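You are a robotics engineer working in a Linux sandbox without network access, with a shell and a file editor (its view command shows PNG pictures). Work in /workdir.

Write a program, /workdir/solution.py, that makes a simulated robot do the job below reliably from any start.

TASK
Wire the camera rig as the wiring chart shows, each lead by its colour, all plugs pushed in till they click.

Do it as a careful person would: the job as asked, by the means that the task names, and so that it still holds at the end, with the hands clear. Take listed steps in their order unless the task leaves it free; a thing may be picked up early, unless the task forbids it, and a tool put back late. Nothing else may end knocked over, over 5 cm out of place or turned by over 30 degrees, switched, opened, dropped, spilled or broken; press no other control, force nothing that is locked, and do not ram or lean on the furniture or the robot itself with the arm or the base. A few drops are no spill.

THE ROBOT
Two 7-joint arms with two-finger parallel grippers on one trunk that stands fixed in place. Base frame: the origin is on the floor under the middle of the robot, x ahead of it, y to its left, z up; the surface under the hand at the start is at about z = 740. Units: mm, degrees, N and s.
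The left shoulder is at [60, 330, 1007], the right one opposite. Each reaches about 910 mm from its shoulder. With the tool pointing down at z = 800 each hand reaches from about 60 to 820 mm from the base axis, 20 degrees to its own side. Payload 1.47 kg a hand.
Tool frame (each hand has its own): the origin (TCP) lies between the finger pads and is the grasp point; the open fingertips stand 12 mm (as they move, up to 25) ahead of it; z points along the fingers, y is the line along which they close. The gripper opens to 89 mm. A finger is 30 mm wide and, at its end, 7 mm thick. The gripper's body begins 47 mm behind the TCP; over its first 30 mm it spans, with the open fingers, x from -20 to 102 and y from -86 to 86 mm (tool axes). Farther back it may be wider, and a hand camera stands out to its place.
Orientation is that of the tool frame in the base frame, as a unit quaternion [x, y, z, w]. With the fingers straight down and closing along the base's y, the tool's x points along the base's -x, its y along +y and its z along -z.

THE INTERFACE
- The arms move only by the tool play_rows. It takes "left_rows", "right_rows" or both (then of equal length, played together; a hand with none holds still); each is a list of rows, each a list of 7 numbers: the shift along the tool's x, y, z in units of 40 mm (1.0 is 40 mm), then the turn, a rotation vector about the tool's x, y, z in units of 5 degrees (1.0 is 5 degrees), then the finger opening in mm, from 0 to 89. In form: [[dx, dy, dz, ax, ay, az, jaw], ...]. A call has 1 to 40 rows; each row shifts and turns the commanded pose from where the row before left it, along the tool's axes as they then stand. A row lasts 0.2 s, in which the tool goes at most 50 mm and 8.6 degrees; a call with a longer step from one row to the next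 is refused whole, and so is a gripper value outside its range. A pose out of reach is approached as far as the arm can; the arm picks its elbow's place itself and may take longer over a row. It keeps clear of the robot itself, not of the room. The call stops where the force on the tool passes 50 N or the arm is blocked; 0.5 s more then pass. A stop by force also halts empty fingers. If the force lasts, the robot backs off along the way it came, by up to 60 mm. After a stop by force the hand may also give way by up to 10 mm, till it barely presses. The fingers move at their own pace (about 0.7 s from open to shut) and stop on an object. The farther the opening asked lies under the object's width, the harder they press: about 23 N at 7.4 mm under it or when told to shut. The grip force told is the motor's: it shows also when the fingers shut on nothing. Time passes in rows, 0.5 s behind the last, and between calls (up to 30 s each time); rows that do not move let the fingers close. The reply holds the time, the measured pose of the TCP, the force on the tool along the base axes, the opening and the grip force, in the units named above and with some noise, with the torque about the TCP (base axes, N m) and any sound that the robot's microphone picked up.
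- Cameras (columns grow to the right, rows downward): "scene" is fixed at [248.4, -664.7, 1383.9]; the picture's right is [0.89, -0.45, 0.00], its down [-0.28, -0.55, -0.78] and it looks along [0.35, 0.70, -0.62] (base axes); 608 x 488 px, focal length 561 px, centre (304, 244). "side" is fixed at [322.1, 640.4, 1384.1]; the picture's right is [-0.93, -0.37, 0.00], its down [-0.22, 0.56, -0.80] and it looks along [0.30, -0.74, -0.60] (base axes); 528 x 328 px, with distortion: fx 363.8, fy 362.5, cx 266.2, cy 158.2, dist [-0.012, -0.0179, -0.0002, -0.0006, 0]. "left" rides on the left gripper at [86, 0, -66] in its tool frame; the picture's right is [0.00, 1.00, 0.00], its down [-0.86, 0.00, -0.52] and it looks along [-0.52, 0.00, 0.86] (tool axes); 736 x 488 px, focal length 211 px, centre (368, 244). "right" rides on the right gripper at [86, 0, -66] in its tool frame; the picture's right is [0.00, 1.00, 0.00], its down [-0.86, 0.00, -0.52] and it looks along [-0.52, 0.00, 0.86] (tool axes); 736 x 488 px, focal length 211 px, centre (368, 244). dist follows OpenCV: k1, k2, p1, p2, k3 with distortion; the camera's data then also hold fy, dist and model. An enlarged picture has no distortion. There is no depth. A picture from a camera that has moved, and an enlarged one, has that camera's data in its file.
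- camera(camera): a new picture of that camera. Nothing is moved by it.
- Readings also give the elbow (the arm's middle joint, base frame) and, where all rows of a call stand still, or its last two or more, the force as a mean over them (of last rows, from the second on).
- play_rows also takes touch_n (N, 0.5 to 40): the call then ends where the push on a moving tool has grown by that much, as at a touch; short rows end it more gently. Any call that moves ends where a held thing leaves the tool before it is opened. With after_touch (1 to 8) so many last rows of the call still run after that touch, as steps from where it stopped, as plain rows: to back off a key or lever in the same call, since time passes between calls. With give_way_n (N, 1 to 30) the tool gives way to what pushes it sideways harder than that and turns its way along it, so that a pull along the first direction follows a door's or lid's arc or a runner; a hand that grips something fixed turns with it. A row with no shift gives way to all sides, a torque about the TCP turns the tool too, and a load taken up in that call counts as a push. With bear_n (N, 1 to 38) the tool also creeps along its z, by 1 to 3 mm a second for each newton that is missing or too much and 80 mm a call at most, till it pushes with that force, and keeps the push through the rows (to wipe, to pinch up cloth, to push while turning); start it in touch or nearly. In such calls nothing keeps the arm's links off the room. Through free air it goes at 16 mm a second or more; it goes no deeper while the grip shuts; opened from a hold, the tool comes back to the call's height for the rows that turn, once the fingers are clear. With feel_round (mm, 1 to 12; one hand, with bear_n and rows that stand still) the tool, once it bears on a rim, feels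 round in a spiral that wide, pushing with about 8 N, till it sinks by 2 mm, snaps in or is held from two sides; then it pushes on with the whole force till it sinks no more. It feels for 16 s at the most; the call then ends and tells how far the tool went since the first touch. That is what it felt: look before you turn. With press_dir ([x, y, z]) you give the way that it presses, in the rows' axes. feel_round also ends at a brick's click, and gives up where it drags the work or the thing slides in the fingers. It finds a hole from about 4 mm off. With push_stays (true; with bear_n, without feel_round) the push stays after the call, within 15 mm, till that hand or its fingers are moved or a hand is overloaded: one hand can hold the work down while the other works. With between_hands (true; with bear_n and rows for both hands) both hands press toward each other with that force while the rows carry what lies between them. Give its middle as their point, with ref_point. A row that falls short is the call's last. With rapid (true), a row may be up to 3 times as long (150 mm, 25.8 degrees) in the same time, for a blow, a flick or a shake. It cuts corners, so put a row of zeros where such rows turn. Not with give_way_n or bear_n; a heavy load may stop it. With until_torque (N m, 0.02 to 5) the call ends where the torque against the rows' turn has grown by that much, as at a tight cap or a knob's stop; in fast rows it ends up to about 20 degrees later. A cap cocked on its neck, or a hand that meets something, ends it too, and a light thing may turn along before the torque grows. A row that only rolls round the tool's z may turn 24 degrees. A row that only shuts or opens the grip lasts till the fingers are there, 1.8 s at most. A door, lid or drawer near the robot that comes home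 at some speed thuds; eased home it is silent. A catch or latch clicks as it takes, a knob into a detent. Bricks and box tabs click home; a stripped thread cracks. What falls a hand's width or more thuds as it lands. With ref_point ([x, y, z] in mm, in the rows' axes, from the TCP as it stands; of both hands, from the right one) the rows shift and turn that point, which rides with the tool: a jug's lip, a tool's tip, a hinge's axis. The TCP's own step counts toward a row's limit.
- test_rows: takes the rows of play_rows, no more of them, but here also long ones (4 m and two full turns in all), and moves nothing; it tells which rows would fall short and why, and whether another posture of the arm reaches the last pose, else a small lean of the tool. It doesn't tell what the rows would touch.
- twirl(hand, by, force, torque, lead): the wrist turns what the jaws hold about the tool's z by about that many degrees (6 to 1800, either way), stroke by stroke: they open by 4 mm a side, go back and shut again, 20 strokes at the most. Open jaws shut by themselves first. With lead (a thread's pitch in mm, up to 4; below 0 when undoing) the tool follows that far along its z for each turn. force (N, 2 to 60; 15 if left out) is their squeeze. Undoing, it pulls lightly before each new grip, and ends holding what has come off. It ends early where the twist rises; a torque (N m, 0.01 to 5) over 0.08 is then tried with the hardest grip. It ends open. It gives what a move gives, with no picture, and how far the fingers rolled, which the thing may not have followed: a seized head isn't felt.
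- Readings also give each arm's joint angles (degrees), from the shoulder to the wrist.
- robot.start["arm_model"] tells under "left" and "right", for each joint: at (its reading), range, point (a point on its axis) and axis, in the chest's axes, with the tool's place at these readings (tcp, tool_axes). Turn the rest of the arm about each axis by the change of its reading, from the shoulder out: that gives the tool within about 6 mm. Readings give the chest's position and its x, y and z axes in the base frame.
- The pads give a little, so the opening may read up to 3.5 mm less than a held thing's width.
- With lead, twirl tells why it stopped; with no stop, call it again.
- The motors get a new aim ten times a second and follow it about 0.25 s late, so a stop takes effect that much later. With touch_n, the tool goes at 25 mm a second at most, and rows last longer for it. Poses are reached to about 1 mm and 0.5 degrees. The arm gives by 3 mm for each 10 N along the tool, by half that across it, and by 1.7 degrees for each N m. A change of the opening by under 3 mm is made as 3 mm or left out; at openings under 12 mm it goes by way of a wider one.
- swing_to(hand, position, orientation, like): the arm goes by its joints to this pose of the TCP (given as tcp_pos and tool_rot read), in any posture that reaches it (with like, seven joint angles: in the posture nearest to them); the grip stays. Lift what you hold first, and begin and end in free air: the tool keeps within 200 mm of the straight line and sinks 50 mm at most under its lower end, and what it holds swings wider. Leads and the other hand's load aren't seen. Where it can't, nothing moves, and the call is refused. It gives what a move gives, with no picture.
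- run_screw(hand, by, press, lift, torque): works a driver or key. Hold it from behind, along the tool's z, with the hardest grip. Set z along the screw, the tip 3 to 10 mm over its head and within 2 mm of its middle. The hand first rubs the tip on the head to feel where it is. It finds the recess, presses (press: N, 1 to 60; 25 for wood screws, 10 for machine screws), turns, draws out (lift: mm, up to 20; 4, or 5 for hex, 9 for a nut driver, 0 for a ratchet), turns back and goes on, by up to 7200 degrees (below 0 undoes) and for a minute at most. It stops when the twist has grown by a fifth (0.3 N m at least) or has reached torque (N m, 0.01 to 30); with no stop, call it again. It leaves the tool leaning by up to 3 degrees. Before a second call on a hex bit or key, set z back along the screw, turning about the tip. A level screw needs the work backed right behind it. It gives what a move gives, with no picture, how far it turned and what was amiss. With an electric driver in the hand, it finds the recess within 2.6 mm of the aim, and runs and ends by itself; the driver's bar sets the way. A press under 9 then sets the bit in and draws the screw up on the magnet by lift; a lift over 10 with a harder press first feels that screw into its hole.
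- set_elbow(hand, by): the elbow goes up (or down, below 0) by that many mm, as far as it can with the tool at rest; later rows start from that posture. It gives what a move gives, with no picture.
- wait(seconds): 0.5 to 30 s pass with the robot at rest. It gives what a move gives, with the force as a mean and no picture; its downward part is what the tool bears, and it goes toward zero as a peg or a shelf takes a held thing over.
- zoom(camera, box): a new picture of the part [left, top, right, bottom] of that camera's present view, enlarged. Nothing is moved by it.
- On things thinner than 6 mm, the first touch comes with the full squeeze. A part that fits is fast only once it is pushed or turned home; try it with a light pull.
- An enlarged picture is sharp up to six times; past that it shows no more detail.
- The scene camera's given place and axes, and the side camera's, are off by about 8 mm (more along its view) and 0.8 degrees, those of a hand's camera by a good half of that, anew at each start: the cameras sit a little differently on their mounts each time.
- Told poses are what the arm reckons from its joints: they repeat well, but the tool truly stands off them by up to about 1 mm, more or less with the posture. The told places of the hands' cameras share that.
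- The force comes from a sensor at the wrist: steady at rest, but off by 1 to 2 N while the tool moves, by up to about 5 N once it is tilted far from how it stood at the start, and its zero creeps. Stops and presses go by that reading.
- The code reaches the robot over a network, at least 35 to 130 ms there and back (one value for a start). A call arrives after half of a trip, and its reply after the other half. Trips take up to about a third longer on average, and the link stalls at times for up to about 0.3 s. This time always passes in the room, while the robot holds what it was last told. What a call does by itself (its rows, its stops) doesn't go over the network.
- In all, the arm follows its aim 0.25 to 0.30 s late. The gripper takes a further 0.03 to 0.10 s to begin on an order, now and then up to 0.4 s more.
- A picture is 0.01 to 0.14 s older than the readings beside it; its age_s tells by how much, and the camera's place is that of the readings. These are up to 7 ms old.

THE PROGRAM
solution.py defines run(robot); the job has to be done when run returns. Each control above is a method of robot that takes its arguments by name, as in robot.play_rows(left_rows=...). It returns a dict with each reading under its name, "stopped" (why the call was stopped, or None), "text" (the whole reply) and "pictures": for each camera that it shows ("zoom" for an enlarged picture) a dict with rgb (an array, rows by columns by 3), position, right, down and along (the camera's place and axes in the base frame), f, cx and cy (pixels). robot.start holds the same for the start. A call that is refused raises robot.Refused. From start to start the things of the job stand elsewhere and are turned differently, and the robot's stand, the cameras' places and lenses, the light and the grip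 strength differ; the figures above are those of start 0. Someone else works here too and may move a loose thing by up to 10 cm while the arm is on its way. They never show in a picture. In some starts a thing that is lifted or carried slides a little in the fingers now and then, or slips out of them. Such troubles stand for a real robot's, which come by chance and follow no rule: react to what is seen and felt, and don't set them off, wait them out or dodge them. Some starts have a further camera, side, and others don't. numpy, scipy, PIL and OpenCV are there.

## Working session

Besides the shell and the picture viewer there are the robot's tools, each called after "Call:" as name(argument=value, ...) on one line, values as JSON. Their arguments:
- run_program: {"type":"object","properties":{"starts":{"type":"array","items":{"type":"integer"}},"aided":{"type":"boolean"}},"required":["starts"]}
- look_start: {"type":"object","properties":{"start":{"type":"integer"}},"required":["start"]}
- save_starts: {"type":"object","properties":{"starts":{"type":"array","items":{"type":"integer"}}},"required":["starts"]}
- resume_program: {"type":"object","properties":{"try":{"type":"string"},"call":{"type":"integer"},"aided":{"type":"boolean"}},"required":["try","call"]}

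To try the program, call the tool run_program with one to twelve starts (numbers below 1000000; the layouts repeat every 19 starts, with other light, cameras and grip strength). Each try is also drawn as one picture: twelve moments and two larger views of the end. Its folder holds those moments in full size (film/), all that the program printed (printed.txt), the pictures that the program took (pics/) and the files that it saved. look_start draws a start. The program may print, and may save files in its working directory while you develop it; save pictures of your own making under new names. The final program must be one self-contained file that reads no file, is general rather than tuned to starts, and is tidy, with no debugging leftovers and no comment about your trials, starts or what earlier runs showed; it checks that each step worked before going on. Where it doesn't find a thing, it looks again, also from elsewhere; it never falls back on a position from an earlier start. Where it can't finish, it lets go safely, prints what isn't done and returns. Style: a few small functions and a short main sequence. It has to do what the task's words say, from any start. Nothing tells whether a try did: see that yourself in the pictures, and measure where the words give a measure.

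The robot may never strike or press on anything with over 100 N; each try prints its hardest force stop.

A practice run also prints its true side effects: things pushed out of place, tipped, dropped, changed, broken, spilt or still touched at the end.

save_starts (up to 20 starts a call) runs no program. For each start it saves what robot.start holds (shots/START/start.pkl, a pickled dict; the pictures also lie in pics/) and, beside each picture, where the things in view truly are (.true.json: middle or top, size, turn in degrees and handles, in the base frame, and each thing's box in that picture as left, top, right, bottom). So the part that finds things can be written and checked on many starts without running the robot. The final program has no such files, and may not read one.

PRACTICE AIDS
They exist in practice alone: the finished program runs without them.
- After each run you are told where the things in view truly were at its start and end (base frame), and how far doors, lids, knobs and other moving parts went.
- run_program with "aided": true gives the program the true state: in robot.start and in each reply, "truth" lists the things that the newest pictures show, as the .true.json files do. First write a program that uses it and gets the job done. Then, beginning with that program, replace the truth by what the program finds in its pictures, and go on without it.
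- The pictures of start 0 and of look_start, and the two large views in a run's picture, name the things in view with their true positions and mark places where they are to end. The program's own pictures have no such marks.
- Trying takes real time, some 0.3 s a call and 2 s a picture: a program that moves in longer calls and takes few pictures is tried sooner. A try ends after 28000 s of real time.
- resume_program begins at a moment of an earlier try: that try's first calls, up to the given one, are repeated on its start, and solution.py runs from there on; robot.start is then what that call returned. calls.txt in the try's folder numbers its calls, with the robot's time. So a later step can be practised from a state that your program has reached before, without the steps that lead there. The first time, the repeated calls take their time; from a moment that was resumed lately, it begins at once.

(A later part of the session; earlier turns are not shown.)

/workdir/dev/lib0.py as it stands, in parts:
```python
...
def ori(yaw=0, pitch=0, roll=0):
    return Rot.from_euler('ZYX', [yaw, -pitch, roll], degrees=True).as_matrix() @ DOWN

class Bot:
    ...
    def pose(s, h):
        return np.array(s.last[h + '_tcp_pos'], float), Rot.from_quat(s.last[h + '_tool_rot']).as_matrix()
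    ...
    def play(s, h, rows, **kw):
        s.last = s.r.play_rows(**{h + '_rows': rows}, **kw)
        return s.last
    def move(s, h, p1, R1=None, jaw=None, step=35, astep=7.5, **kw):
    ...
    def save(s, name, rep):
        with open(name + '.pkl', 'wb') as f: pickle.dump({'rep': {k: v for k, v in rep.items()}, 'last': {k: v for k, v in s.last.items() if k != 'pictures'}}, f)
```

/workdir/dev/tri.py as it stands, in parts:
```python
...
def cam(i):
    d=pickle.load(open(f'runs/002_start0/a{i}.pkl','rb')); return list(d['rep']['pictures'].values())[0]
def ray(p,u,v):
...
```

```bash
cd /workdir; cat >> dev/lib0.py <<'EOF'
    def wait(s, t=0.5):
        s.last = s.r.wait(seconds=t); return s.last
    def zoom_at(s, h, X, scale=3.0):
        p, R = s.pose(h)
        c = R.T @ (np.asarray(X, float) - p) - np.array([86.5, 0, -66.3])
        z = c @ [-0.517, 0, 0.856]; u = 368 + 210.6 * c[1] / z; v = 244 + 210.6 * (c @ [-0.856, 0, -0.517]) / z
        w, hh = 368 / scale, 244 / scale
        u = np.clip(u, w, 736 - w); v = np.clip(v, hh, 488 - hh)
        return s.r.zoom(camera=h, box=[float(u - w), float(v - hh), float(u + w), float(v + hh)])
EOF
cat dev/lib0.py > solution.py; cat >> solution.py <<'EOF'
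def run(robot):
    b = Bot(robot)
    b.move('right', [350, -400, 1050], ori())
    b.move('left', [560, 100, 900], ori())
    for i in range(4):
        b.wait(0.5); print('wait', b.last['left_tcp_pos'], b.last['left_tool_rot'], b.last['left_ft_force'])
    for i in range(4):
        b.play('left', [[0,0,0,0,0,0,89]]); print('zero', b.last['left_tcp_pos'], b.last['left_tool_rot'])
    for i in range(6):
        b.play('left', [[0,0.3/40,0,0,0,0,89]]); print('small', b.last['left_tcp_pos'], b.last['left_tool_rot'])
    b.wait(1); print('wait', b.last['left_tcp_pos'], b.last['left_tool_rot'], b.last['left_ft_force'])
    X = np.array([699, 93, 790.])
    for h in ['left', 'right']:
        k = 0
        for yaw, pitch, roll, d in [(0, 0, 0, (-60, 0, 50)), (35, 0, 0, (-60, 0, 50)), (-35, 0, 0, (-60, 0, 50)), (0, 30, 0, (-70, 0, 60)), (0, 0, 20, (-60, 0, 60)), (0, 0, -20, (-60, 0, 60)), (0, -15, 0, (-60, 0, 40)), (20, 30, 0, (-120, 0, 100))]:
            R = ori(yaw, pitch, roll)
            b.move(h, X + Rot.from_euler('z', yaw, degrees=True).apply(d), R)
            b.wait(1)
            b.save(f'{h}{k}', b.zoom_at(h, X, 3)); k += 1
        b.move(h, [400, 100 if h == 'left' else -100, 900], ori())
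        for j in [89, 60, 30, 13, 0]:
            b.play(h, [[0,0,0,0,0,0,j]] * 5); b.jaw[h] = j
            b.save(f'{h}f{j}', robot.camera(camera=h))
            b.save(f'{h}z{j}', robot.zoom(camera=h, box=[215, 240, 521, 443]))
        b.move(h, [350, 400 if h == 'left' else -400, 1050], ori(), jaw=89)
EOF
```

```text
(no output)
```

Call:
run_program(starts=[0], aided=true)

```text
start 0: the program ran to its end; ended at 111 s after 99 calls; force stops 0; side effects: none; picture: runs/003_start0/film.png
truly, at the start (base frame, mm): yellow lead middle [428.0, 110.0, 743.0]; yellow plug middle [510.0, -38.0, 746.0], turned -145.0 degrees; yellow plug middle [537.0, 1.0, 746.0], turned -151.0 degrees; green lead middle [606.0, -342.0, 744.0]; green plug middle [622.0, -181.0, 746.0], turned -13.0 degrees; green plug middle [665.0, -192.0, 746.0], turned -13.0 degrees; orange lead middle [429.0, 230.0, 744.0]; orange plug middle [462.0, 65.0, 746.0], turned -157.0 degrees; orange plug middle [514.0, 97.0, 746.0], turned -158.0 degrees; blue lead middle [532.0, -351.0, 744.0]; blue plug middle [486.0, -194.0, 746.0], turned 9.0 degrees; blue plug middle [528.0, -193.0, 746.0], turned 3.0 degrees
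truly, at the end (base frame, mm): yellow lead middle [428.0, 110.0, 743.0]; yellow plug middle [510.0, -38.0, 746.0], turned -145.0 degrees; yellow plug middle [537.0, 1.0, 746.0], turned -151.0 degrees; green lead middle [606.0, -342.0, 744.0]; green plug middle [622.0, -181.0, 746.0], turned -13.0 degrees; green plug middle [665.0, -192.0, 746.0], turned -13.0 degrees; orange lead middle [429.0, 230.0, 744.0]; orange plug middle [462.0, 65.0, 746.0], turned -157.0 degrees; orange plug middle [514.0, 97.0, 746.0], turned -158.0 degrees; blue lead middle [532.0, -351.0, 744.0]; blue plug middle [486.0, -194.0, 746.0], turned 9.0 degrees; blue plug middle [528.0, -193.0, 746.0], turned 3.0 degrees
ll [560.1, 100.6, 900.5] [0.0, 1.0, 0.0, 0.0]
small [560.8, 101.7, 900.5] [-0.001, 1.0, 0.0, 0.0]
small [560.7, 101.6, 900.5] [0.0, 1.0, 0.0, 0.0]
small [560.7, 101.6, 900.5] [0.0, 1.0, 0.0, 0.0]
wait [560.7, 101.6, 900.5] [0.0, 1.0, 0.0, 0.0] [0.0, -0.3, 0.0]
move left [639.  93. 840.] err [-0.2  0.6  0.9] [0. 0. 0.] F [-0.1, -0.1, -0.2] w 88.8 None t 21.6 pics []
move left [649.9  58.6 840. ] err [ 0.1 -0.1 -1.5] [-0.   0.1  0.1] F [0.1, -0.5, 0.3] w 88.8 None t 25.6 pics []
move left [649.9 127.4 840. ] err [-1.3 -1.6 -0.1] [-0.1  0.  -0.1] F [0.5, -0.5, 0.2] w 88.8 None t 30.6 pics []
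move left [629.  93. 850.] err [0.5 1.4 0.1] [-0.1  0.1 -0.2] F [0.2, 0.4, 0.6] w 88.8 None t 34.3 pics []
move left [639.  93. 850.] err [ 0.6 -0.5 -1. ] [-0.   0.3  0.3] F [-0.3, 0.2, -0.5] w 88.8 None t 37.7 pics []
move left [639.  93. 850.] err [ 0.1 -1.   0.6] [-0.1 -0.1  0. ] F [0.2, 0.0, -0.2] w 88.8 None t 41.1 pics []
move left [639.  93. 830.] err [1.1 1.7 0.7] [ 0.2 -0.3  0.1] F [0.3, -0.9, -0.2] w 88.8 None t 45.0 pics []
move left [586.2  52.  890. ] err [0.1 0.6 0.2] [0.1 0.4 0.1] F [0.8, 0.6, 0.4] w 88.8 None t 48.7 pics []
move left [400 100 900] err [-0.5 -1.3  0. ] [-0.2 -0.5 -0.1] F [0.1, -0.2, 0.1] w 88.8 None t 52.1 pics []
move left [ 350  400 1050] err [ 0.4  1.8 -0.3] [ 0.2  0.  -0.1] F [-0.1, 0.0, 0.5] w 88.8 None t 64.5 pics []
move right [639.  93. 840.] err [ 1.8  0.1 -0.4] [-0.1  0.   0.5] F [0.1, -0.1, -0.3] w 88.8 None t 70.0 pics []
move right [649.9  58.6 840. ] err [ 0.2  0.  -0.7] [ 0.1  0.1 -0.2] F [0.1, 0.0, -0.6] w 88.8 None t 73.3 pics []
move right [649.9 127.4 840. ] err [ -0.8 -42.1  -0.2] [  0.   -0.4 -42.2] F [0.2, -0.2, 0.0] w 88.8 None t 76.7 pics []
move right [629.  93. 850.] err [-0.6 -0.8 -1.3] [0.2 0.3 0.2] F [-0.1, -0.3, -0.1] w 88.8 None t 80.8 pics []
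move right [639.  93. 850.] err [-0.2  0.7  0. ] [ 0.1  0.  -0.1] F [0.0, 0.0, -0.2] w 88.8 None t 84.2 pics []
move right [639.  93. 850.] err [-1.9  0.1 -0.3] [-19.1  -0.   -0.1] F [0.0, -0.1, -0.2] w 88.8 None t 87.7 pics []
move right [639.  93. 830.] err [-1.8  0.  20. ] [  1. -15.   0.] F [0.2, -0.2, -0.1] w 88.8 None t 90.2 pics []
move right [586.2  52.  890. ] err [-0.2 -0.7 -0.4] [-0.1  0.1  0.1] F [0.3, -0.9, -0.3] w 88.8 None t 93.6 pics []
move right [ 400 -100  900] err [-0.2  0.3  0.3] [-0.1 -0.2  0.1] F [0.1, -0.4, -0.2] w 88.8 None t 97.4 pics []
move right [ 350 -400 1050] err [0.7 1.2 1.5] [ 0.3 -0.1  0. ] F [0.1, 0.1, 0.0] w 88.8 None t 110.5 pics []
```

```bash
cd /workdir; head -20 runs/003_start0/printed.txt; cat > dev/mont.py <<'EOF'
import sys,pickle,cv2,numpy as np
# usage: mont.py out cols scale files...
out,cols,sc=sys.argv[1],int(sys.argv[2]),float(sys.argv[3]); ims=[]
for f in sys.argv[4:]:
    if f.endswith('.pkl'):
        im=list(pickle.load(open(f,'rb'))['rep']['pictures'].values())[0]['rgb'][:,:,::-1].copy()
    else: im=cv2.imread(f)
    im=cv2.resize(im,None,fx=sc,fy=sc,interpolation=cv2.INTER_AREA if sc<1 else cv2.INTER_CUBIC)
    cv2.putText(im,f.split('/')[-1][:-4],(4,14),0,0.45,(0,255,255),1); ims.append(im)
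h=max(i.shape[0] for i in ims); w=max(i.shape[1] for i in ims)
W=np.zeros((h*((len(ims)+cols-1)//cols),w*cols,3),np.uint8)
for k,i in enumerate(ims): W[k//cols*h:k//cols*h+i.shape[0],k%cols*w:k%cols*w+i.shape[1]]=i
cv2.imwrite(out,W)
EOF
python3 dev/mont.py v/m.png 4 0.6 runs/003_start0/left[0-7].pkl runs/003_start0/leftz{89,60,30,13,0}.pkl runs/003_start0/rightz{89,30,13}.pkl
```

```text
move right [ 350 -400 1050] err [-0.7 -0.7 -0.1] [-0.1 -0.1 -0.1] F [0.0, 0.2, 0.3] w 88.8 None t 2.1 pics []
move left [560 100 900] err [0.1 0.6 0.6] [0. 0. 0.] F [-0.1, 0.0, -0.1] w 88.8 None t 5.1 pics []
wait [560.1, 100.5, 900.5] [0.0, 1.0, 0.0, 0.0] [-0.1, -0.1, -0.1]
wait [560.1, 100.5, 900.5] [0.0, 1.0, 0.0, 0.0] [-0.3, -0.1, -0.3]
wait [560.1, 100.5, 900.5] [0.0, 1.0, 0.0, 0.0] [-0.1, -0.3, -0.1]
wait [560.1, 100.5, 900.5] [0.0, 1.0, 0.0, 0.0] [0.0, 0.1, -0.3]
zero [560.1, 100.6, 900.5] [0.0, 1.0, 0.0, 0.0]
zero [560.1, 100.5, 900.5] [0.0, 1.0, 0.0, 0.0]
zero [560.1, 100.6, 900.5] [0.0, 1.0, 0.0, 0.0]
zero [560.1, 100.5, 900.5] [0.0, 1.0, 0.0, 0.0]
small [560.1, 100.6, 900.5] [0.0, 1.0, 0.0, 0.0]
small [560.1, 100.5, 900.5] [0.0, 1.0, 0.0, 0.0]
small [560.1, 100.6, 900.5] [0.0, 1.0, 0.0, 0.0]
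small [560.8, 101.7, 900.5] [-0.001, 1.0, 0.0, 0.0]
small [560.7, 101.6, 900.5] [0.0, 1.0, 0.0, 0.0]
small [560.7, 101.6, 900.5] [0.0, 1.0, 0.0, 0.0]
wait [560.7, 101.6, 900.5] [0.0, 1.0, 0.0, 0.0] [0.0, -0.3, 0.0]
move left [639.  93. 840.] err [-0.2  0.6  0.9] [0. 0. 0.] F [-0.1, -0.1, -0.2] w 88.8 None t 21.6 pics []
move left [649.9  58.6 840. ] err [ 0.1 -0.1 -1.5] [-0.   0.1  0.1] F [0.1, -0.5, 0.3] w 88.8 None t 25.6 pics []
move left [649.9 127.4 840. ] err [-1.3 -1.6 -0.1] [-0.1  0.  -0.1] F [0.5, -0.5, 0.2] w 88.8 None t 30.6 pics []
```

View /workdir/v/m.png

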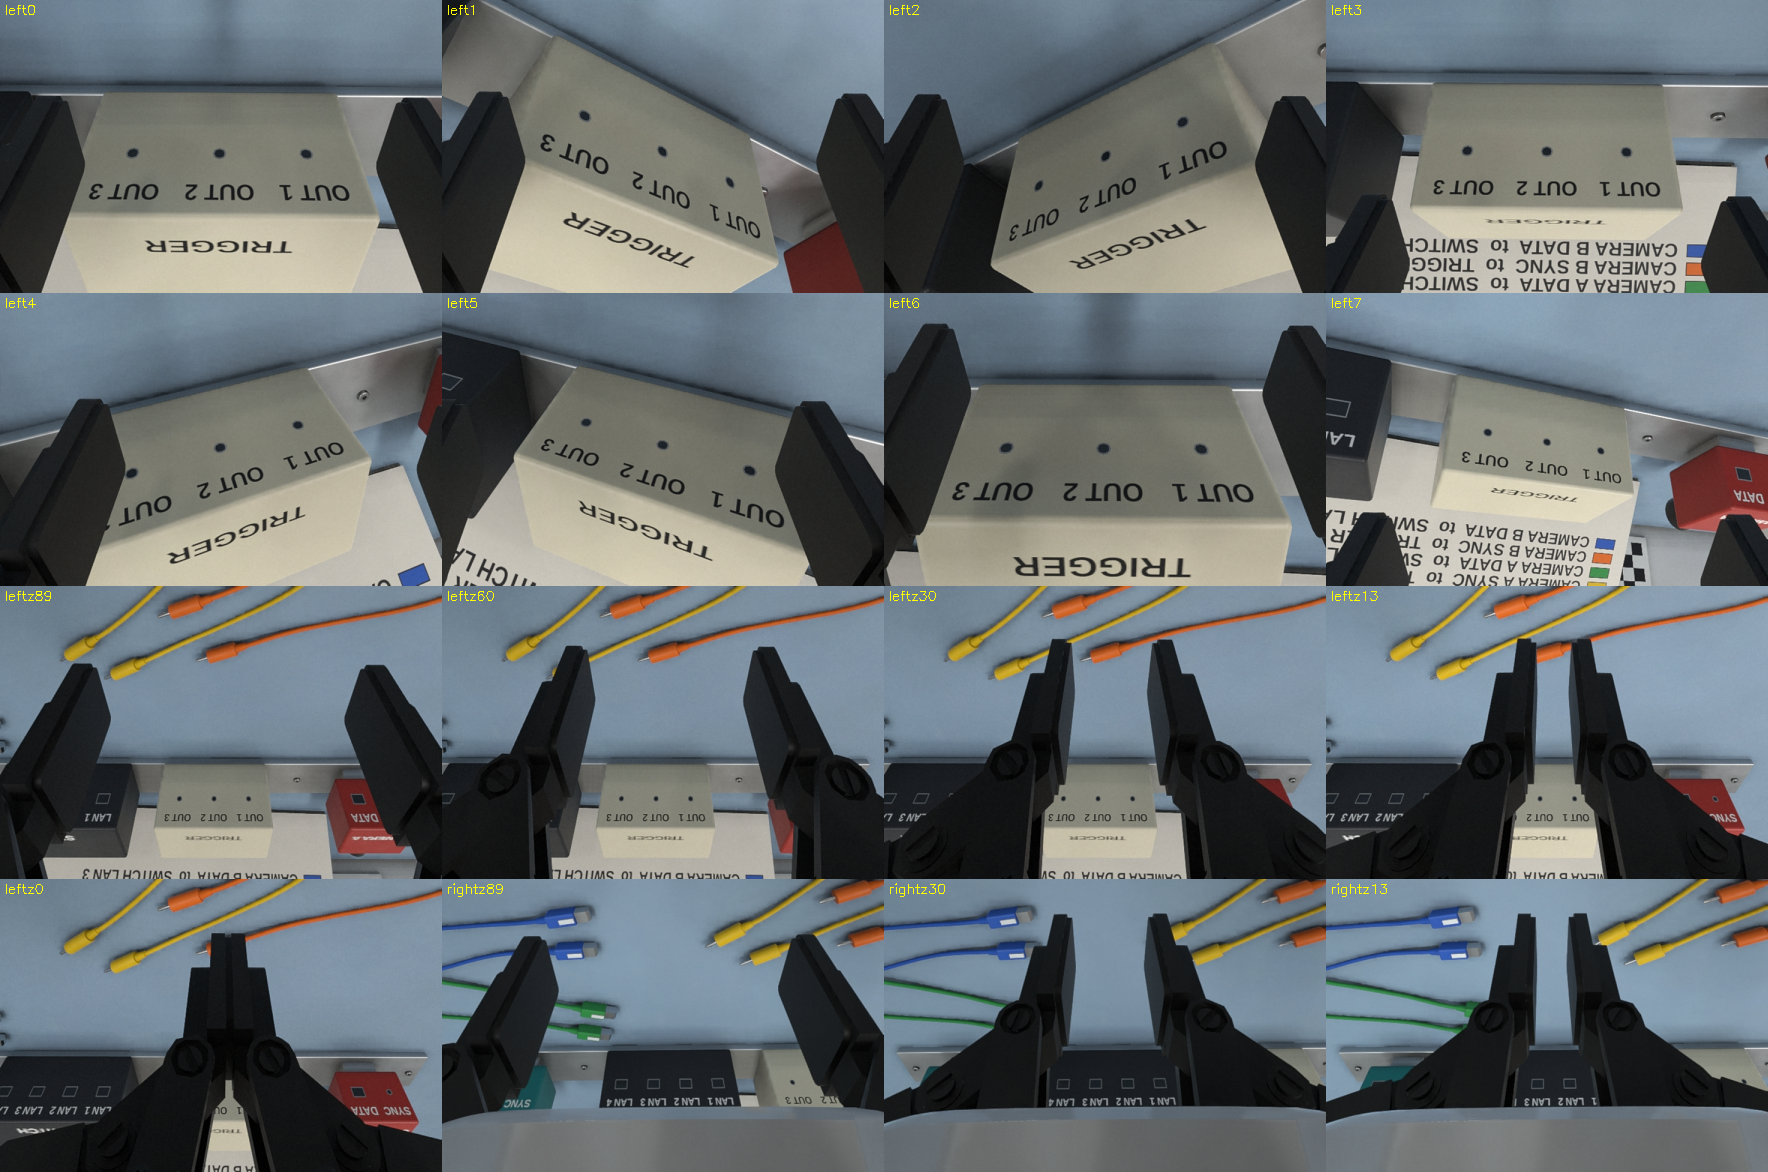

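```bash
cd /workdir; cat > dev/ba0.py <<'EOF'
import pickle,numpy as np,cv2
from scipy.spatial.transform import Rotation as Rot
from scipy.optimize import least_squares
np.set_printoptions(precision=2,suppress=True,linewidth=200)
X0=np.array([[698.4,132.7,793],[698.9,93,793],[699.1,53,793]])
def proj(p,X,c=np.zeros(6)):
    A=np.array([p['right'],p['down'],p['along']]).T
    o=p['position']+A@c[:3]; A=A@Rot.from_rotvec(np.radians(c[3:])).as_matrix()
    q=(X-o)@A; return q[...,:2]/q[...,2:]*p['f']+[p['cx'],p['cy']]
for h in ['left','right']:
    obs=[]
    for k in range(8):
        d=pickle.load(open(f'runs/003_start0/{h}{k}.pkl','rb')); p=d['rep']['pictures']['zoom']
        L=d['last']; R=Rot.from_quat(L[h+'_tool_rot']).as_matrix()
        print(k,R.T@(p['position']-L[h+'_tcp_pos']),L[h+'_joint angles'])
        g=cv2.cvtColor(p['rgb'],cv2.COLOR_RGB2GRAY).astype(np.float32)
        bg=cv2.medianBlur(g.astype(np.uint8),41).astype(np.float32)
        m=(g<0.8*bg).astype(np.uint8)
        n,lab,st,ce=cv2.connectedComponentsWithStats(m)
        for j,u in enumerate(proj(p,X0)):
            c=[i for i in range(1,n) if 60<st[i,4]<900 and st[i,4]>0.65*st[i,2]*st[i,3] and np.linalg.norm(ce[i]-u)<32]
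            if len(c)==1: obs.append((p,j,ce[c[0]]+0.5,k))
    f=lambda x:np.concatenate([proj(p,x[6:].reshape(3,3)[j],x[:6])-u for p,j,u,k in obs])
    r=least_squares(f,np.r_[np.zeros(6),X0.ravel()])
    print(h,len(obs),r.x[:6],r.x[6:].reshape(3,3),'rms px',np.sqrt(np.mean(r.fun**2)))
    print(np.c_[[o[3] for o in obs],r.fun.reshape(-1,2)].T)
    print('sd',np.sqrt(np.diag(np.linalg.inv(r.jac.T@r.jac))))
EOF
python3 dev/ba0.py
```

```text
0 [ 87.2   0.1 -66. ] [36.7, 38.9, -19.1, 85.3, 14.0, 58.2, -165.9]
1 [ 87.16   0.79 -66.13] [41.7, 45.5, -25.0, 76.2, 19.9, 62.7, -130.9]
2 [ 87.53  -0.33 -66.15] [-14.5, 47.4, 47.2, 84.5, -36.9, 64.3, -175.2]
3 [ 86.75   0.34 -66.61] [-4.6, 27.2, 29.6, 113.5, -62.7, 25.1, -106.7]
4 [ 87.24   0.3  -66.23] [9.7, 50.3, 31.7, 67.8, -40.7, 82.6, -135.2]
5 [ 87.28   0.35 -66.21] [-22.9, 45.4, 50.6, 93.9, -19.2, 48.8, -151.9]
6 [ 87.31   0.24 -66.  ] [0.2, 58.3, 38.7, 59.0, -25.5, 84.8, -147.4]
7 [ 87.07   0.35 -66.48] [6.8, 21.9, 30.1, 110.5, -53.5, 44.3, -88.9]
left 23 [-2.94 -3.44  1.69 -0.36 -0.05 -0.41] [[698.63 130.16 789.91]
 [698.53  90.16 790.13]
 [698.58  50.25 790.21]] rms px 0.3912059932306654
[[ 0.    0.    0.    1.    1.    2.    2.    2.    3.    3.    3.    4.    4.    4.    5.    5.    5.    6.    6.    6.    7.    7.    7.  ]
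 [ 1.18  0.86  1.06 -0.04  0.22  0.09  0.1   0.13  0.01 -0.05 -0.14  0.11  0.15 -1.2  -0.51 -0.27 -0.24 -0.62 -0.67 -0.01 -0.12 -0.08  0.21]
 [ 0.35  0.29  0.37  0.09  0.35 -0.02 -0.08 -0.21 -0.26 -0.13 -0.12  0.04 -0.17  0.15 -0.22 -0.32 -0.15 -0.12 -0.01 -0.16  0.12  0.18  0.07]]
sd [1.   1.   0.5  0.2  0.23 0.22 0.41 0.32 0.6  0.3  0.27 0.53 0.33 0.35 0.52]
0 [ 86.47  -0.26 -66.97] [41.7, 70.3, -22.1, 29.1, 21.0, 82.5, -148.5]
1 [ 86.64  -0.17 -67.04] [25.0, 61.8, 20.4, 45.3, -18.5, 75.4, -175.3]
2 [ 86.73  -0.23 -67.11] [32.5, 72.5, 13.4, 23.9, -13.1, 84.0, -149.4]
3 [ 86.1   -0.29 -66.86] [32.4, 41.1, 10.2, 86.3, -44.1, 37.2, -108.8]
4 [ 86.09   0.01 -67.11] [10.7, 54.5, 34.9, 67.8, -13.4, 53.1, -142.8]
5 [ 86.17  -0.3  -67.07] [33.4, 74.8, 20.5, 18.3, -20.5, 88.6, -140.4]
6 [ 86.2   -0.33 -67.  ] [32.6, 72.9, 20.7, 22.1, -20.5, 87.0, -139.8]
7 [ 85.91  -0.08 -66.94] [12.2, 26.9, 26.6, 107.3, -46.3, 25.4, -128.2]
right 23 [-2.54  3.2  -5.71 -0.24  0.2   0.27] [[699.68 130.15 791.07]
 [699.82  90.22 791.12]
 [699.83  50.29 791.25]] rms px 0.2649316606185517
[[ 0.    0.    0.    1.    1.    2.    2.    2.    3.    3.    3.    4.    4.    4.    5.    5.    5.    6.    6.    6.    7.    7.    7.  ]
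 [ 0.14  0.13  0.3  -0.12  0.11 -0.29 -0.2   0.36 -0.33 -0.24 -0.11  0.32  0.43 -1.02  0.12  0.06  0.26  0.02 -0.09  0.11 -0.1   0.08  0.13]
 [ 0.21  0.29  0.24 -0.32 -0.21  0.01  0.04 -0.04  0.06  0.17  0.19 -0.54 -0.41 -0.22  0.22  0.17  0.39 -0.08 -0.03  0.07 -0.13 -0.09 -0.04]]
sd [1.24 1.65 1.16 0.26 0.26 0.3  0.77 0.66 1.15 0.46 0.4  0.99 0.46 0.55 0.99]
```

```bash
cd /workdir; cat > dev/rect0.py <<'EOF'
import pickle,numpy as np,cv2
from scipy.spatial.transform import Rotation as Rot
c=np.array([-2.94,-3.44,1.69,-0.36,-0.05,-0.41])
def pic(f): return list(pickle.load(open(f,'rb'))['rep']['pictures'].values())[0]
def proj(p,X):
    A=np.array([p['right'],p['down'],p['along']]).T
    o=p['position']+A@c[:3]; A=A@Rot.from_rotvec(np.radians(c[3:])).as_matrix()
    q=(X-o)@A; return q[...,:2]/q[...,2:]*p['f']+[p['cx'],p['cy']]
def rect(p,o,a,b,w,h,s):
    U,V=np.meshgrid(np.arange(int(w*s))/s,np.arange(int(h*s))/s)
    uv=proj(p,np.array(o)+U[...,None]*np.array(a)+V[...,None]*np.array(b))-0.5
    return cv2.remap(p['rgb'],uv[...,0].astype(np.float32),uv[...,1].astype(np.float32),cv2.INTER_LINEAR)[:,:,::-1].copy()
if __name__=='__main__':
    rows=[]
    for i in [0,1,2,3,4,6,7]:
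        im=rect(pic(f'runs/002_start0/a{i}.pkl'),[698.6,360,840],[0,-1,0],[0,0,-1],720,105,2.5)
        for y in range(-350,360,50): cv2.line(im,(int((360-y)*2.5),0),(int((360-y)*2.5),10),(0,255,255)); cv2.putText(im,str(y),(int((360-y)*2.5),22),0,0.4,(0,255,255))
        for z in range(740,840,10): cv2.line(im,(0,int((840-z)*2.5)),(10,int((840-z)*2.5)),(0,255,255))
        rows.append(im)
    cv2.imwrite('v/m.png',np.vstack(rows))
    a=rect(pic('runs/002_start0/a9.pkl'),[470,-160,746.5],[1,0,0],[0,-1,0],80,70,10)
    b=rect(pic('runs/002_start0/a11.pkl'),[480,20,746.5],[1,0,0],[0,-1,0],80,90,10)
    cv2.imwrite('v/m2.png',np.hstack([np.vstack([a,np.zeros((200,800,3),np.uint8)]),b]))
EOF
python3 dev/rect0.py
```

```text
(no output)
```

View /workdir/v/m.png

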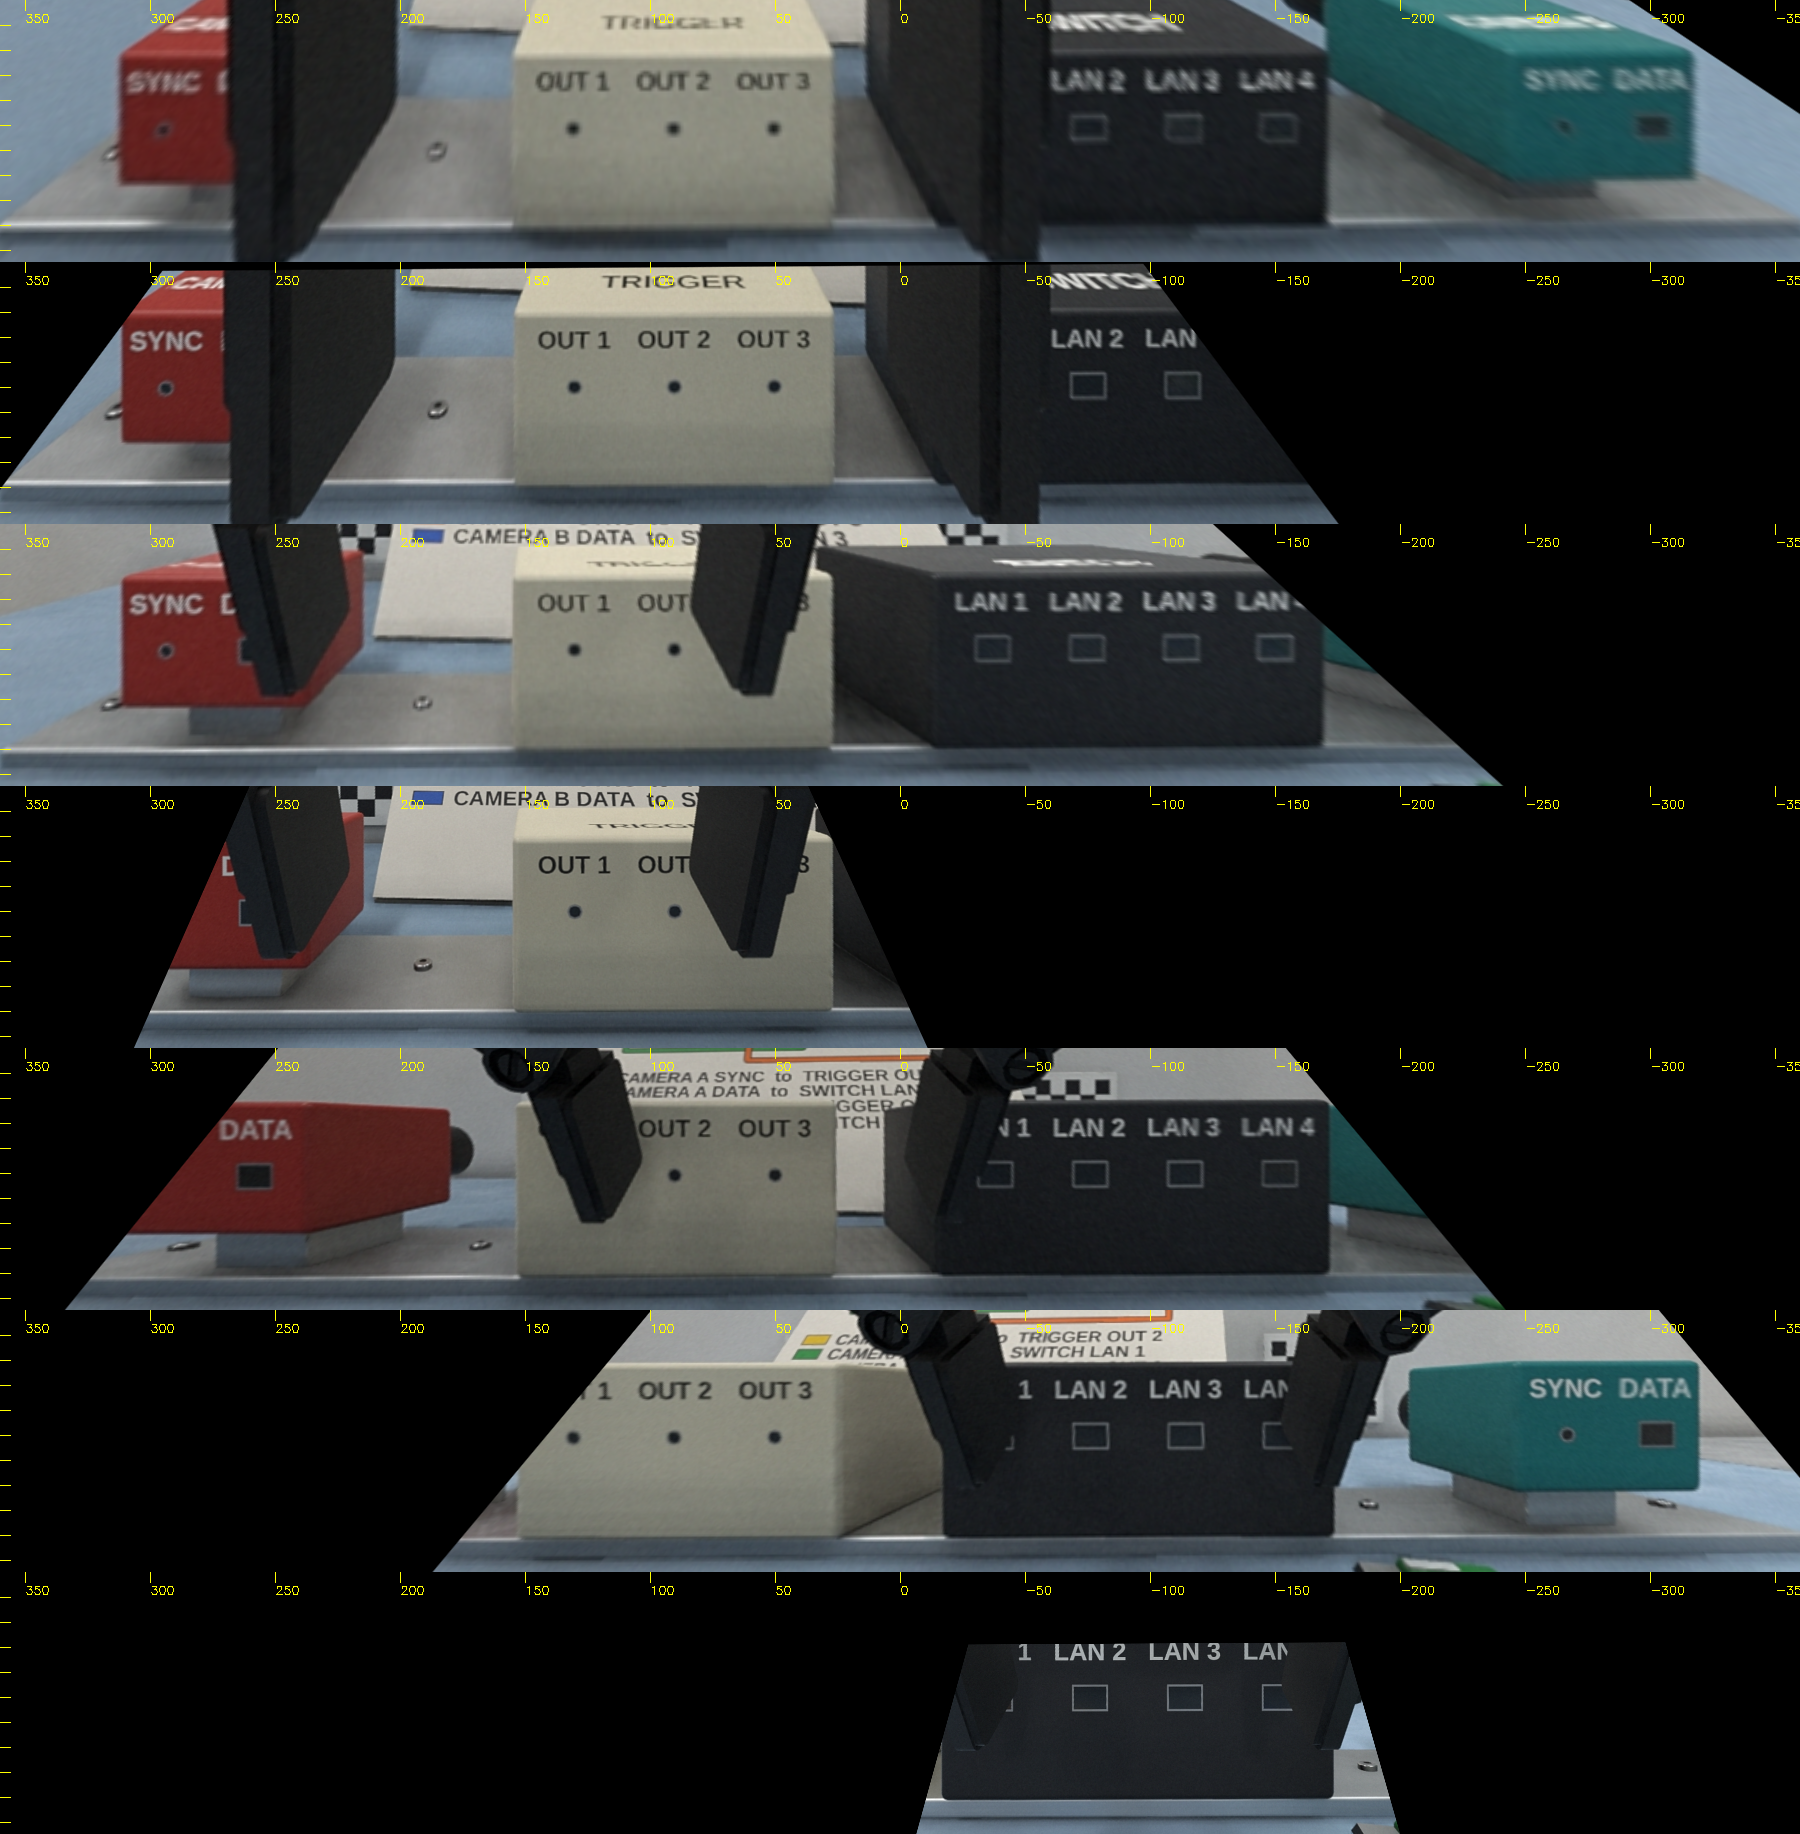

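View /workdir/v/m2.png

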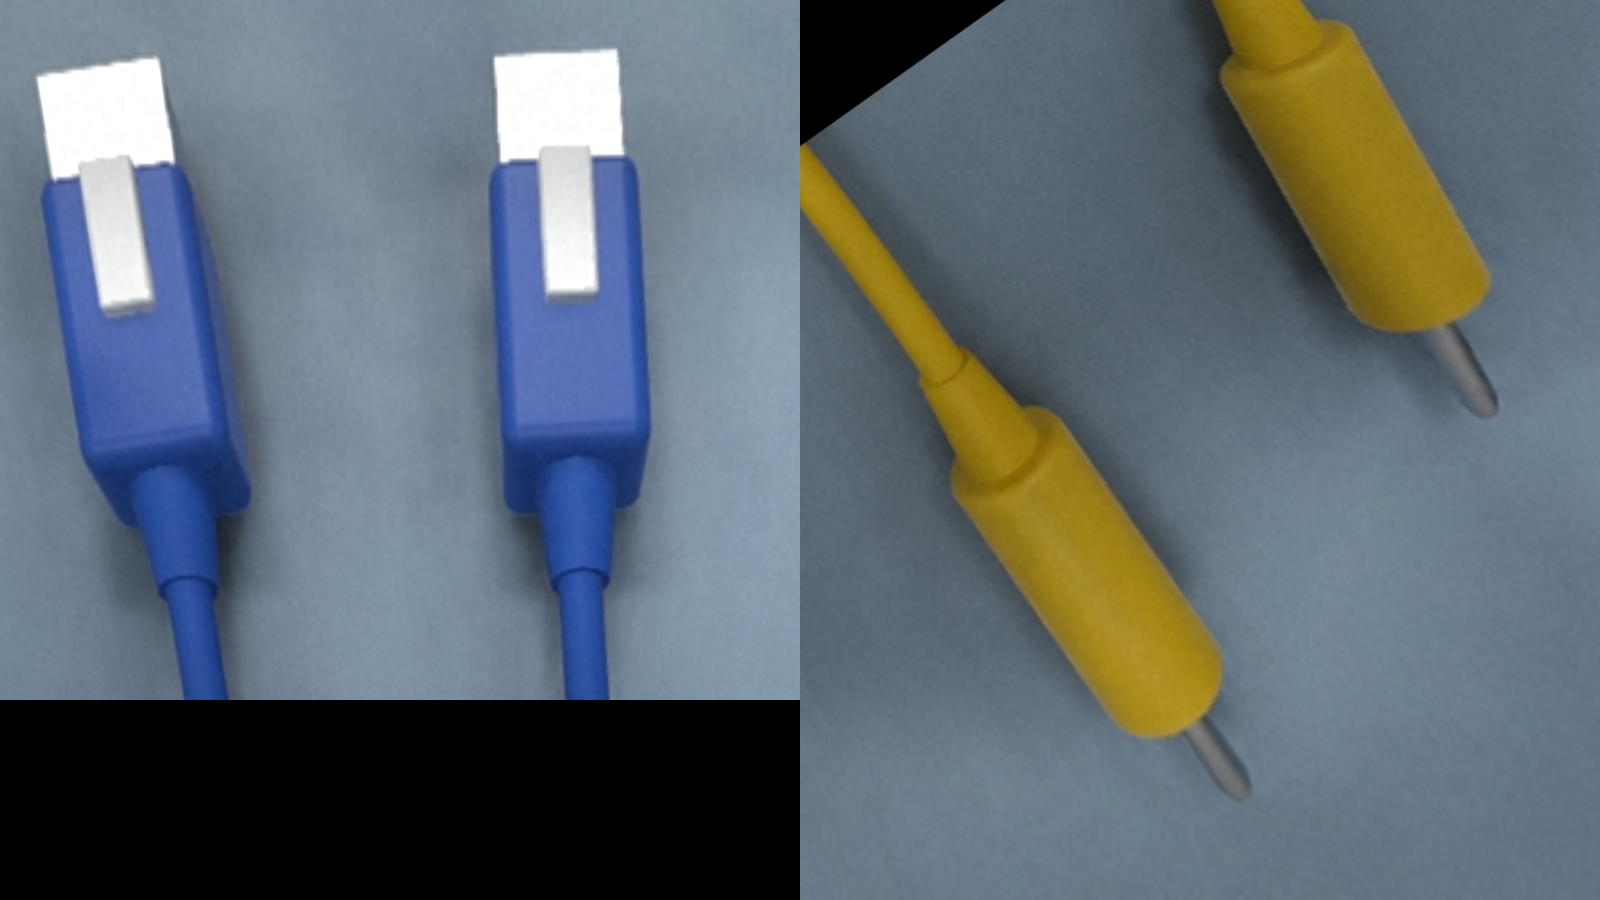

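```bash
cd /workdir; cat > dev/lib1.py <<'EOF'
import numpy as np, cv2, pickle, time
from scipy.spatial.transform import Rotation as Rot
np.set_printoptions(precision=1, suppress=True, linewidth=200)
def ori(a):
    return Rot.from_euler('ZYX', a, degrees=True).as_matrix() @ np.diag([1., -1, -1])
def unit(h): return np.array([np.cos(np.radians(h)), np.sin(np.radians(h)), 0])
class Hand:
    def __init__(s, robot, name, heading=None):
        s.r = robot; s.h = name; s.last = robot.start; s.jaw = s.last[name + '_gripper_width']
        s.ang = np.array([(-180. if name == 'left' else 180.) if heading is None else heading, 0, 0]); s.sync()
    def pose(s):
        return np.array(s.last[s.h + '_tcp_pos'], float), Rot.from_quat(s.last[s.h + '_tool_rot']).as_matrix()
    def sync(s):
        s.p, R = s.pose()
        a = Rot.from_matrix(R @ np.diag([1., -1, -1])).as_euler('ZYX', degrees=True)
        a[0] = s.ang[0] + (a[0] - s.ang[0] + 180) % 360 - 180; s.ang = a
    def play(s, rows, **kw):
        s.last = s.r.play_rows(**{s.h + '_rows': [[float(x) for x in r] for r in rows]}, **kw); return s.last
    def move(s, p=None, ang=None, jaw=None, step=35, astep=7.5, tag='', **kw):
        p = s.p if p is None else np.array(p, float); ang = s.ang if ang is None else np.array(ang, float)
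        if jaw is not None: s.jaw = jaw
        n = int(max(1, np.ceil(np.linalg.norm(p - s.p) / step), np.ceil(np.linalg.norm(ang - s.ang) / astep)))
        Rs = [ori(s.ang + (ang - s.ang) * i / n) for i in range(n + 1)]
        rows = [[*(A.T @ (p - s.p) / n / 40), *(Rot.from_matrix(A.T @ B).as_rotvec(degrees=True) / 5), s.jaw] for A, B in zip(Rs, Rs[1:])]
        s.p, s.ang = p, ang
        for i in range(0, n, 40):
            s.play(rows[i:i + 40], **kw)
            if s.last['stopped']: break
        s.report(tag)
        if s.last['stopped'] or np.linalg.norm(s.pose()[0] - s.p) > 4: s.sync()
        return s.last
    def report(s, tag):
        q, R = s.pose()
        extra = [l for l in s.last['text'].split('\n') if not l.startswith(('left_', 'right_', 'chest', 't:', 'left joints', 'right joints'))]
        print(tag, s.h, s.p, s.ang, 'err', q - s.p, Rot.from_matrix(ori(s.ang).T @ R).as_rotvec(degrees=True), 'F', s.last[s.h + '_ft_force'], 'w', s.last[s.h + '_gripper_width'], s.last[s.h + '_gripper_force'], 't', s.last['t'], extra)
    def save(s, name, rep):
        with open(name + '.pkl', 'wb') as f: pickle.dump({'rep': rep, 'last': {k: v for k, v in s.last.items() if k != 'pictures'}}, f)
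        return rep
    def wait(s, t=0.5):
        s.last = s.r.wait(seconds=t); return s.last
    def zoom_at(s, X, scale=3.0):
        p, R = s.pose()
        c = R.T @ (np.asarray(X, float) - p) - np.array([86.5, 0, -66.3])
        z = c @ [-0.517, 0, 0.856]; u = 368 + 210.6 * c[1] / z; v = 244 + 210.6 * (c @ [-0.856, 0, -0.517]) / z
        w, hh = 368 / scale, 244 / scale
        u = np.clip(u, w, 736 - w); v = np.clip(v, hh, 488 - hh)
        return s.r.zoom(camera=s.h, box=[float(u - w), float(v - hh), float(u + w), float(v + hh)])
EOF
cat dev/lib1.py > solution.py; cat >> solution.py <<'EOF'
def plugs(robot, col):
    out = {}
    for c in ['scene', 'left', 'right']:
        for t in robot.camera(camera=c)['truth']:
            if t['name'] == col + ' plug': out[tuple(t['centre'])] = t
        if len(out) >= 2: break
    return list(out.values())
def do(robot, H, t, port, tag):
    c = np.array(t['centre']); hd = (t['yaw'] + 90 + 180) % 360 - 180; d = unit(hd)
    print('pick', t)
    g = c - 5 * d
    H.move([g[0], g[1], 880], [hd, 0, 0], jaw=30)
    H.move([g[0], g[1], 800]); H.save(tag + 'a', H.zoom_at(c, 2))
    H.move([g[0], g[1], 755], touch_n=4, tag='touch')
    H.move(H.p + [0, 0, 1.5]); H.move(jaw=0, tag='shut'); H.save(tag + 'b', H.zoom_at(c + 15 * d, 4))
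    z = H.pose()[0][2] - 746.5
    H.move(H.p + [0, 0, 60], tag='lift')
    pre = np.array(port) + [-31 - 15, 0, z]
    H.move(pre + [-30, 0, 15], [0, 0, 0], step=20, astep=5, tag='carry')
    H.move(pre, tag='pre')
    p, R = H.pose(); H.save(tag + 'c', H.zoom_at(p + R @ [20, 0, 18], 4))
    H.save(tag + 'd', robot.camera(camera='side'))
    H.move(pre + [32, 0, 0], step=2, touch_n=5, tag='in')
    H.play([[0, 0, 0, 0, 0, 0, 0]] * 3, bear_n=20, feel_round=4, press_dir=[1, 0, 0]); H.report('feel'); H.sync()
    H.save(tag + 'e', robot.camera(camera='side'))
    H.move(jaw=26, tag='open'); H.move(H.p + [-5, 0, 70], tag='up')
    H.save(tag + 'f', robot.camera(camera='side'))
def run(robot):
    L, R = Hand(robot, 'left'), Hand(robot, 'right')
    R.move([300, -400, 1050], [90, 0, 0])
    t = max(plugs(robot, 'yellow'), key=lambda t: t['centre'][0])
    do(robot, L, t, [698.6, 294, 789.7], 'y1')
    L.move([450, 150, 1000])
    t = min(plugs(robot, 'yellow'), key=lambda t: t['centre'][2])
    do(robot, L, t, [698.6, 90.2, 790], 'y2')
    L.move([300, 400, 1050])
    t = max(plugs(robot, 'green'), key=lambda t: t['centre'][0] * -1)
    do(robot, R, t, [697.5, -37, 790], 'g1')
    R.move([450, -150, 1000])
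    print(plugs(robot, 'green'))
EOF
```

```text
(no output)
```

Call:
run_program(starts=[0], aided=true)

```text
start 0: the program ran to its end; ended at 87 s after 62 calls; force stops 0; side effects: none; picture: runs/004_start0/film.png
truly, at the start (base frame, mm): yellow lead middle [428.0, 110.0, 743.0]; yellow plug middle [510.0, -38.0, 746.0], turned -145.0 degrees; yellow plug middle [537.0, 1.0, 746.0], turned -151.0 degrees; green lead middle [606.0, -342.0, 744.0]; green plug middle [622.0, -181.0, 746.0], turned -13.0 degrees; green plug middle [665.0, -192.0, 746.0], turned -13.0 degrees; orange lead middle [429.0, 230.0, 744.0]; orange plug middle [462.0, 65.0, 746.0], turned -157.0 degrees; orange plug middle [514.0, 97.0, 746.0], turned -158.0 degrees; blue lead middle [532.0, -351.0, 744.0]; blue plug middle [486.0, -194.0, 746.0], turned 9.0 degrees; blue plug middle [528.0, -193.0, 746.0], turned 3.0 degrees
truly, at the end (base frame, mm): yellow lead middle [535.0, 206.0, 764.0]; yellow plug middle [688.0, 90.0, 790.0], turned -90.0 degrees; yellow plug middle [686.0, 293.0, 790.0], turned -90.0 degrees; green lead middle [587.0, -194.0, 755.0]; green plug middle [687.0, -38.0, 791.0], turned -90.0 degrees; green plug middle [691.0, -164.0, 746.0], turned -9.0 degrees; orange lead middle [445.0, 237.0, 744.0]; orange plug middle [463.0, 70.0, 747.0], turned -176.0 degrees; orange plug middle [515.0, 97.0, 747.0], turned -158.0 degrees; blue lead middle [529.0, -345.0, 744.0]; blue plug middle [486.0, -194.0, 746.0], turned 9.0 degrees; blue plug middle [534.0, -178.0, 746.0], turned 1.0 degrees
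0, 13.0, 51.0], 'yaw': -13.0, 'tilt': 90, 'foot_top_z': [740.0, 753.0]}
 right [ 620.9 -185.9  880. ] [77.  0.  0.] err [0.8 0.7 0.9] [-0.1  0.1 -0.1] F [0.4, -0.1, -0.1] w 29.6 0.0 t 63.4 []
 right [ 620.9 -185.9  800. ] [77.  0.  0.] err [1.7 0.6 2.1] [-0.3  0.2 -0.1] F [0.2, 0.2, 0.0] w 29.6 0.1 t 64.6 []
touch right [ 620.9 -185.9  755. ] [77.  0.  0.] err [ 1.2  1.2 10.5] [-0.2  0.3 -0.1] F [-0.2, -0.1, 0.9] w 29.6 0.1 t 67.1 ["stopped in row 2 (right hand): the force on the tool changed by as much as was asked; the commanded pose now lies on the row's line, as far along as the tool got"]
 right [ 622.1 -184.7  767. ] [77.1 -0.3 -0.2] err [ 0.1 -0.1 -0.7] [-0.1 -0.1 -0. ] F [-0.2, 0.0, -0.3] w 29.6 0.1 t 67.9 []
shut right [ 622.1 -184.7  767. ] [77.1 -0.3 -0.2] err [ 0.1 -0.1 -0.8] [-0.1 -0.1 -0. ] F [-0.1, -0.2, -0.4] w 14.8 22.9 t 68.9 []
lift right [ 622.1 -184.7  827. ] [77.1 -0.3 -0.2] err [-0.1 -0.6  0. ] [-0.1 -0.1 -0. ] F [0.1, 0.1, -0.6] w 14.8 22.9 t 70.0 []
carry right [621.5 -37.  824.7] [0. 0. 0.] err [ 0.3  0.  -0.7] [-0.2  0.  -0.1] F [0.1, 0.1, -0.3] w 14.8 22.7 t 73.7 []
pre right [651.5 -37.  809.7] [0. 0. 0.] err [0.9 0.4 0.1] [-0.1  0.  -0.2] F [0.1, -0.1, 0.1] w 14.8 23.2 t 74.5 []
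in right [683.5 -37.  809.7] [0. 0. 0.] err [-10.6   0.    0. ] [-0.2  0.1 -0.2] F [-0.4, -0.4, 0.6] w 14.4 23.3 t 77.8 ["stopped in row 13 (right hand): the force on the tool changed by as much as was asked; the commanded pose now lies on the row's line, as far along as the tool got"]
feel right [672.9 -37.  809.7] [ 0.2 -0.1 -0.2] err [11.8 -0.3  1. ] [ 0.  -2.2  0.1] F [-2.3, -0.9, 0.3] w 14.4 23.3 t 81.5 ['the right tool went since the first touch: [9.3, 0.1, 0.8]', 'heard: snap', 'stopped in row 3 (right hand): it sank and bears again, or is held from two sides; the commanded pose is now the measured one']
open right [684.7 -37.3 810.7] [ 0.1  2.1 -0.2] err [-0.1 -1.1  0. ] [ 0.  -0.   0.1] F [-5.3, -2.8, 1.5] w 24.8 0.0 t 82.6 []
up right [679.7 -37.3 880.7] [ 0.1  2.1 -0.2] err [ 1.2 -0.6 -1.4] [-0.1 -0.   0.1] F [0.5, 0.2, -0.5] w 25.6 0.1 t 83.8 []
 right [ 450. -150. 1000.] [ 0.1  2.1 -0.2] err [0.9 1.  0.2] [ 0.1  0.  -0. ] F [0.0, 0.0, -0.3] w 25.6 0.1 t 86.4 []
[{'name': 'green plug', 'centre': [687.0, -38.0, 791.0], 'size': [14.0, 13.0, 51.0], 'yaw': -90.0, 'tilt': 88, 'foot_top_z': [783.0, 798.0]}, {'name': 'green plug', 'centre': [691.0, -164.0, 746.0], 'size': [14.0, 13.0, 51.0], 'yaw': -9.0, 'tilt': 90, 'foot_top_z': [740.0, 753.0]}]
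```

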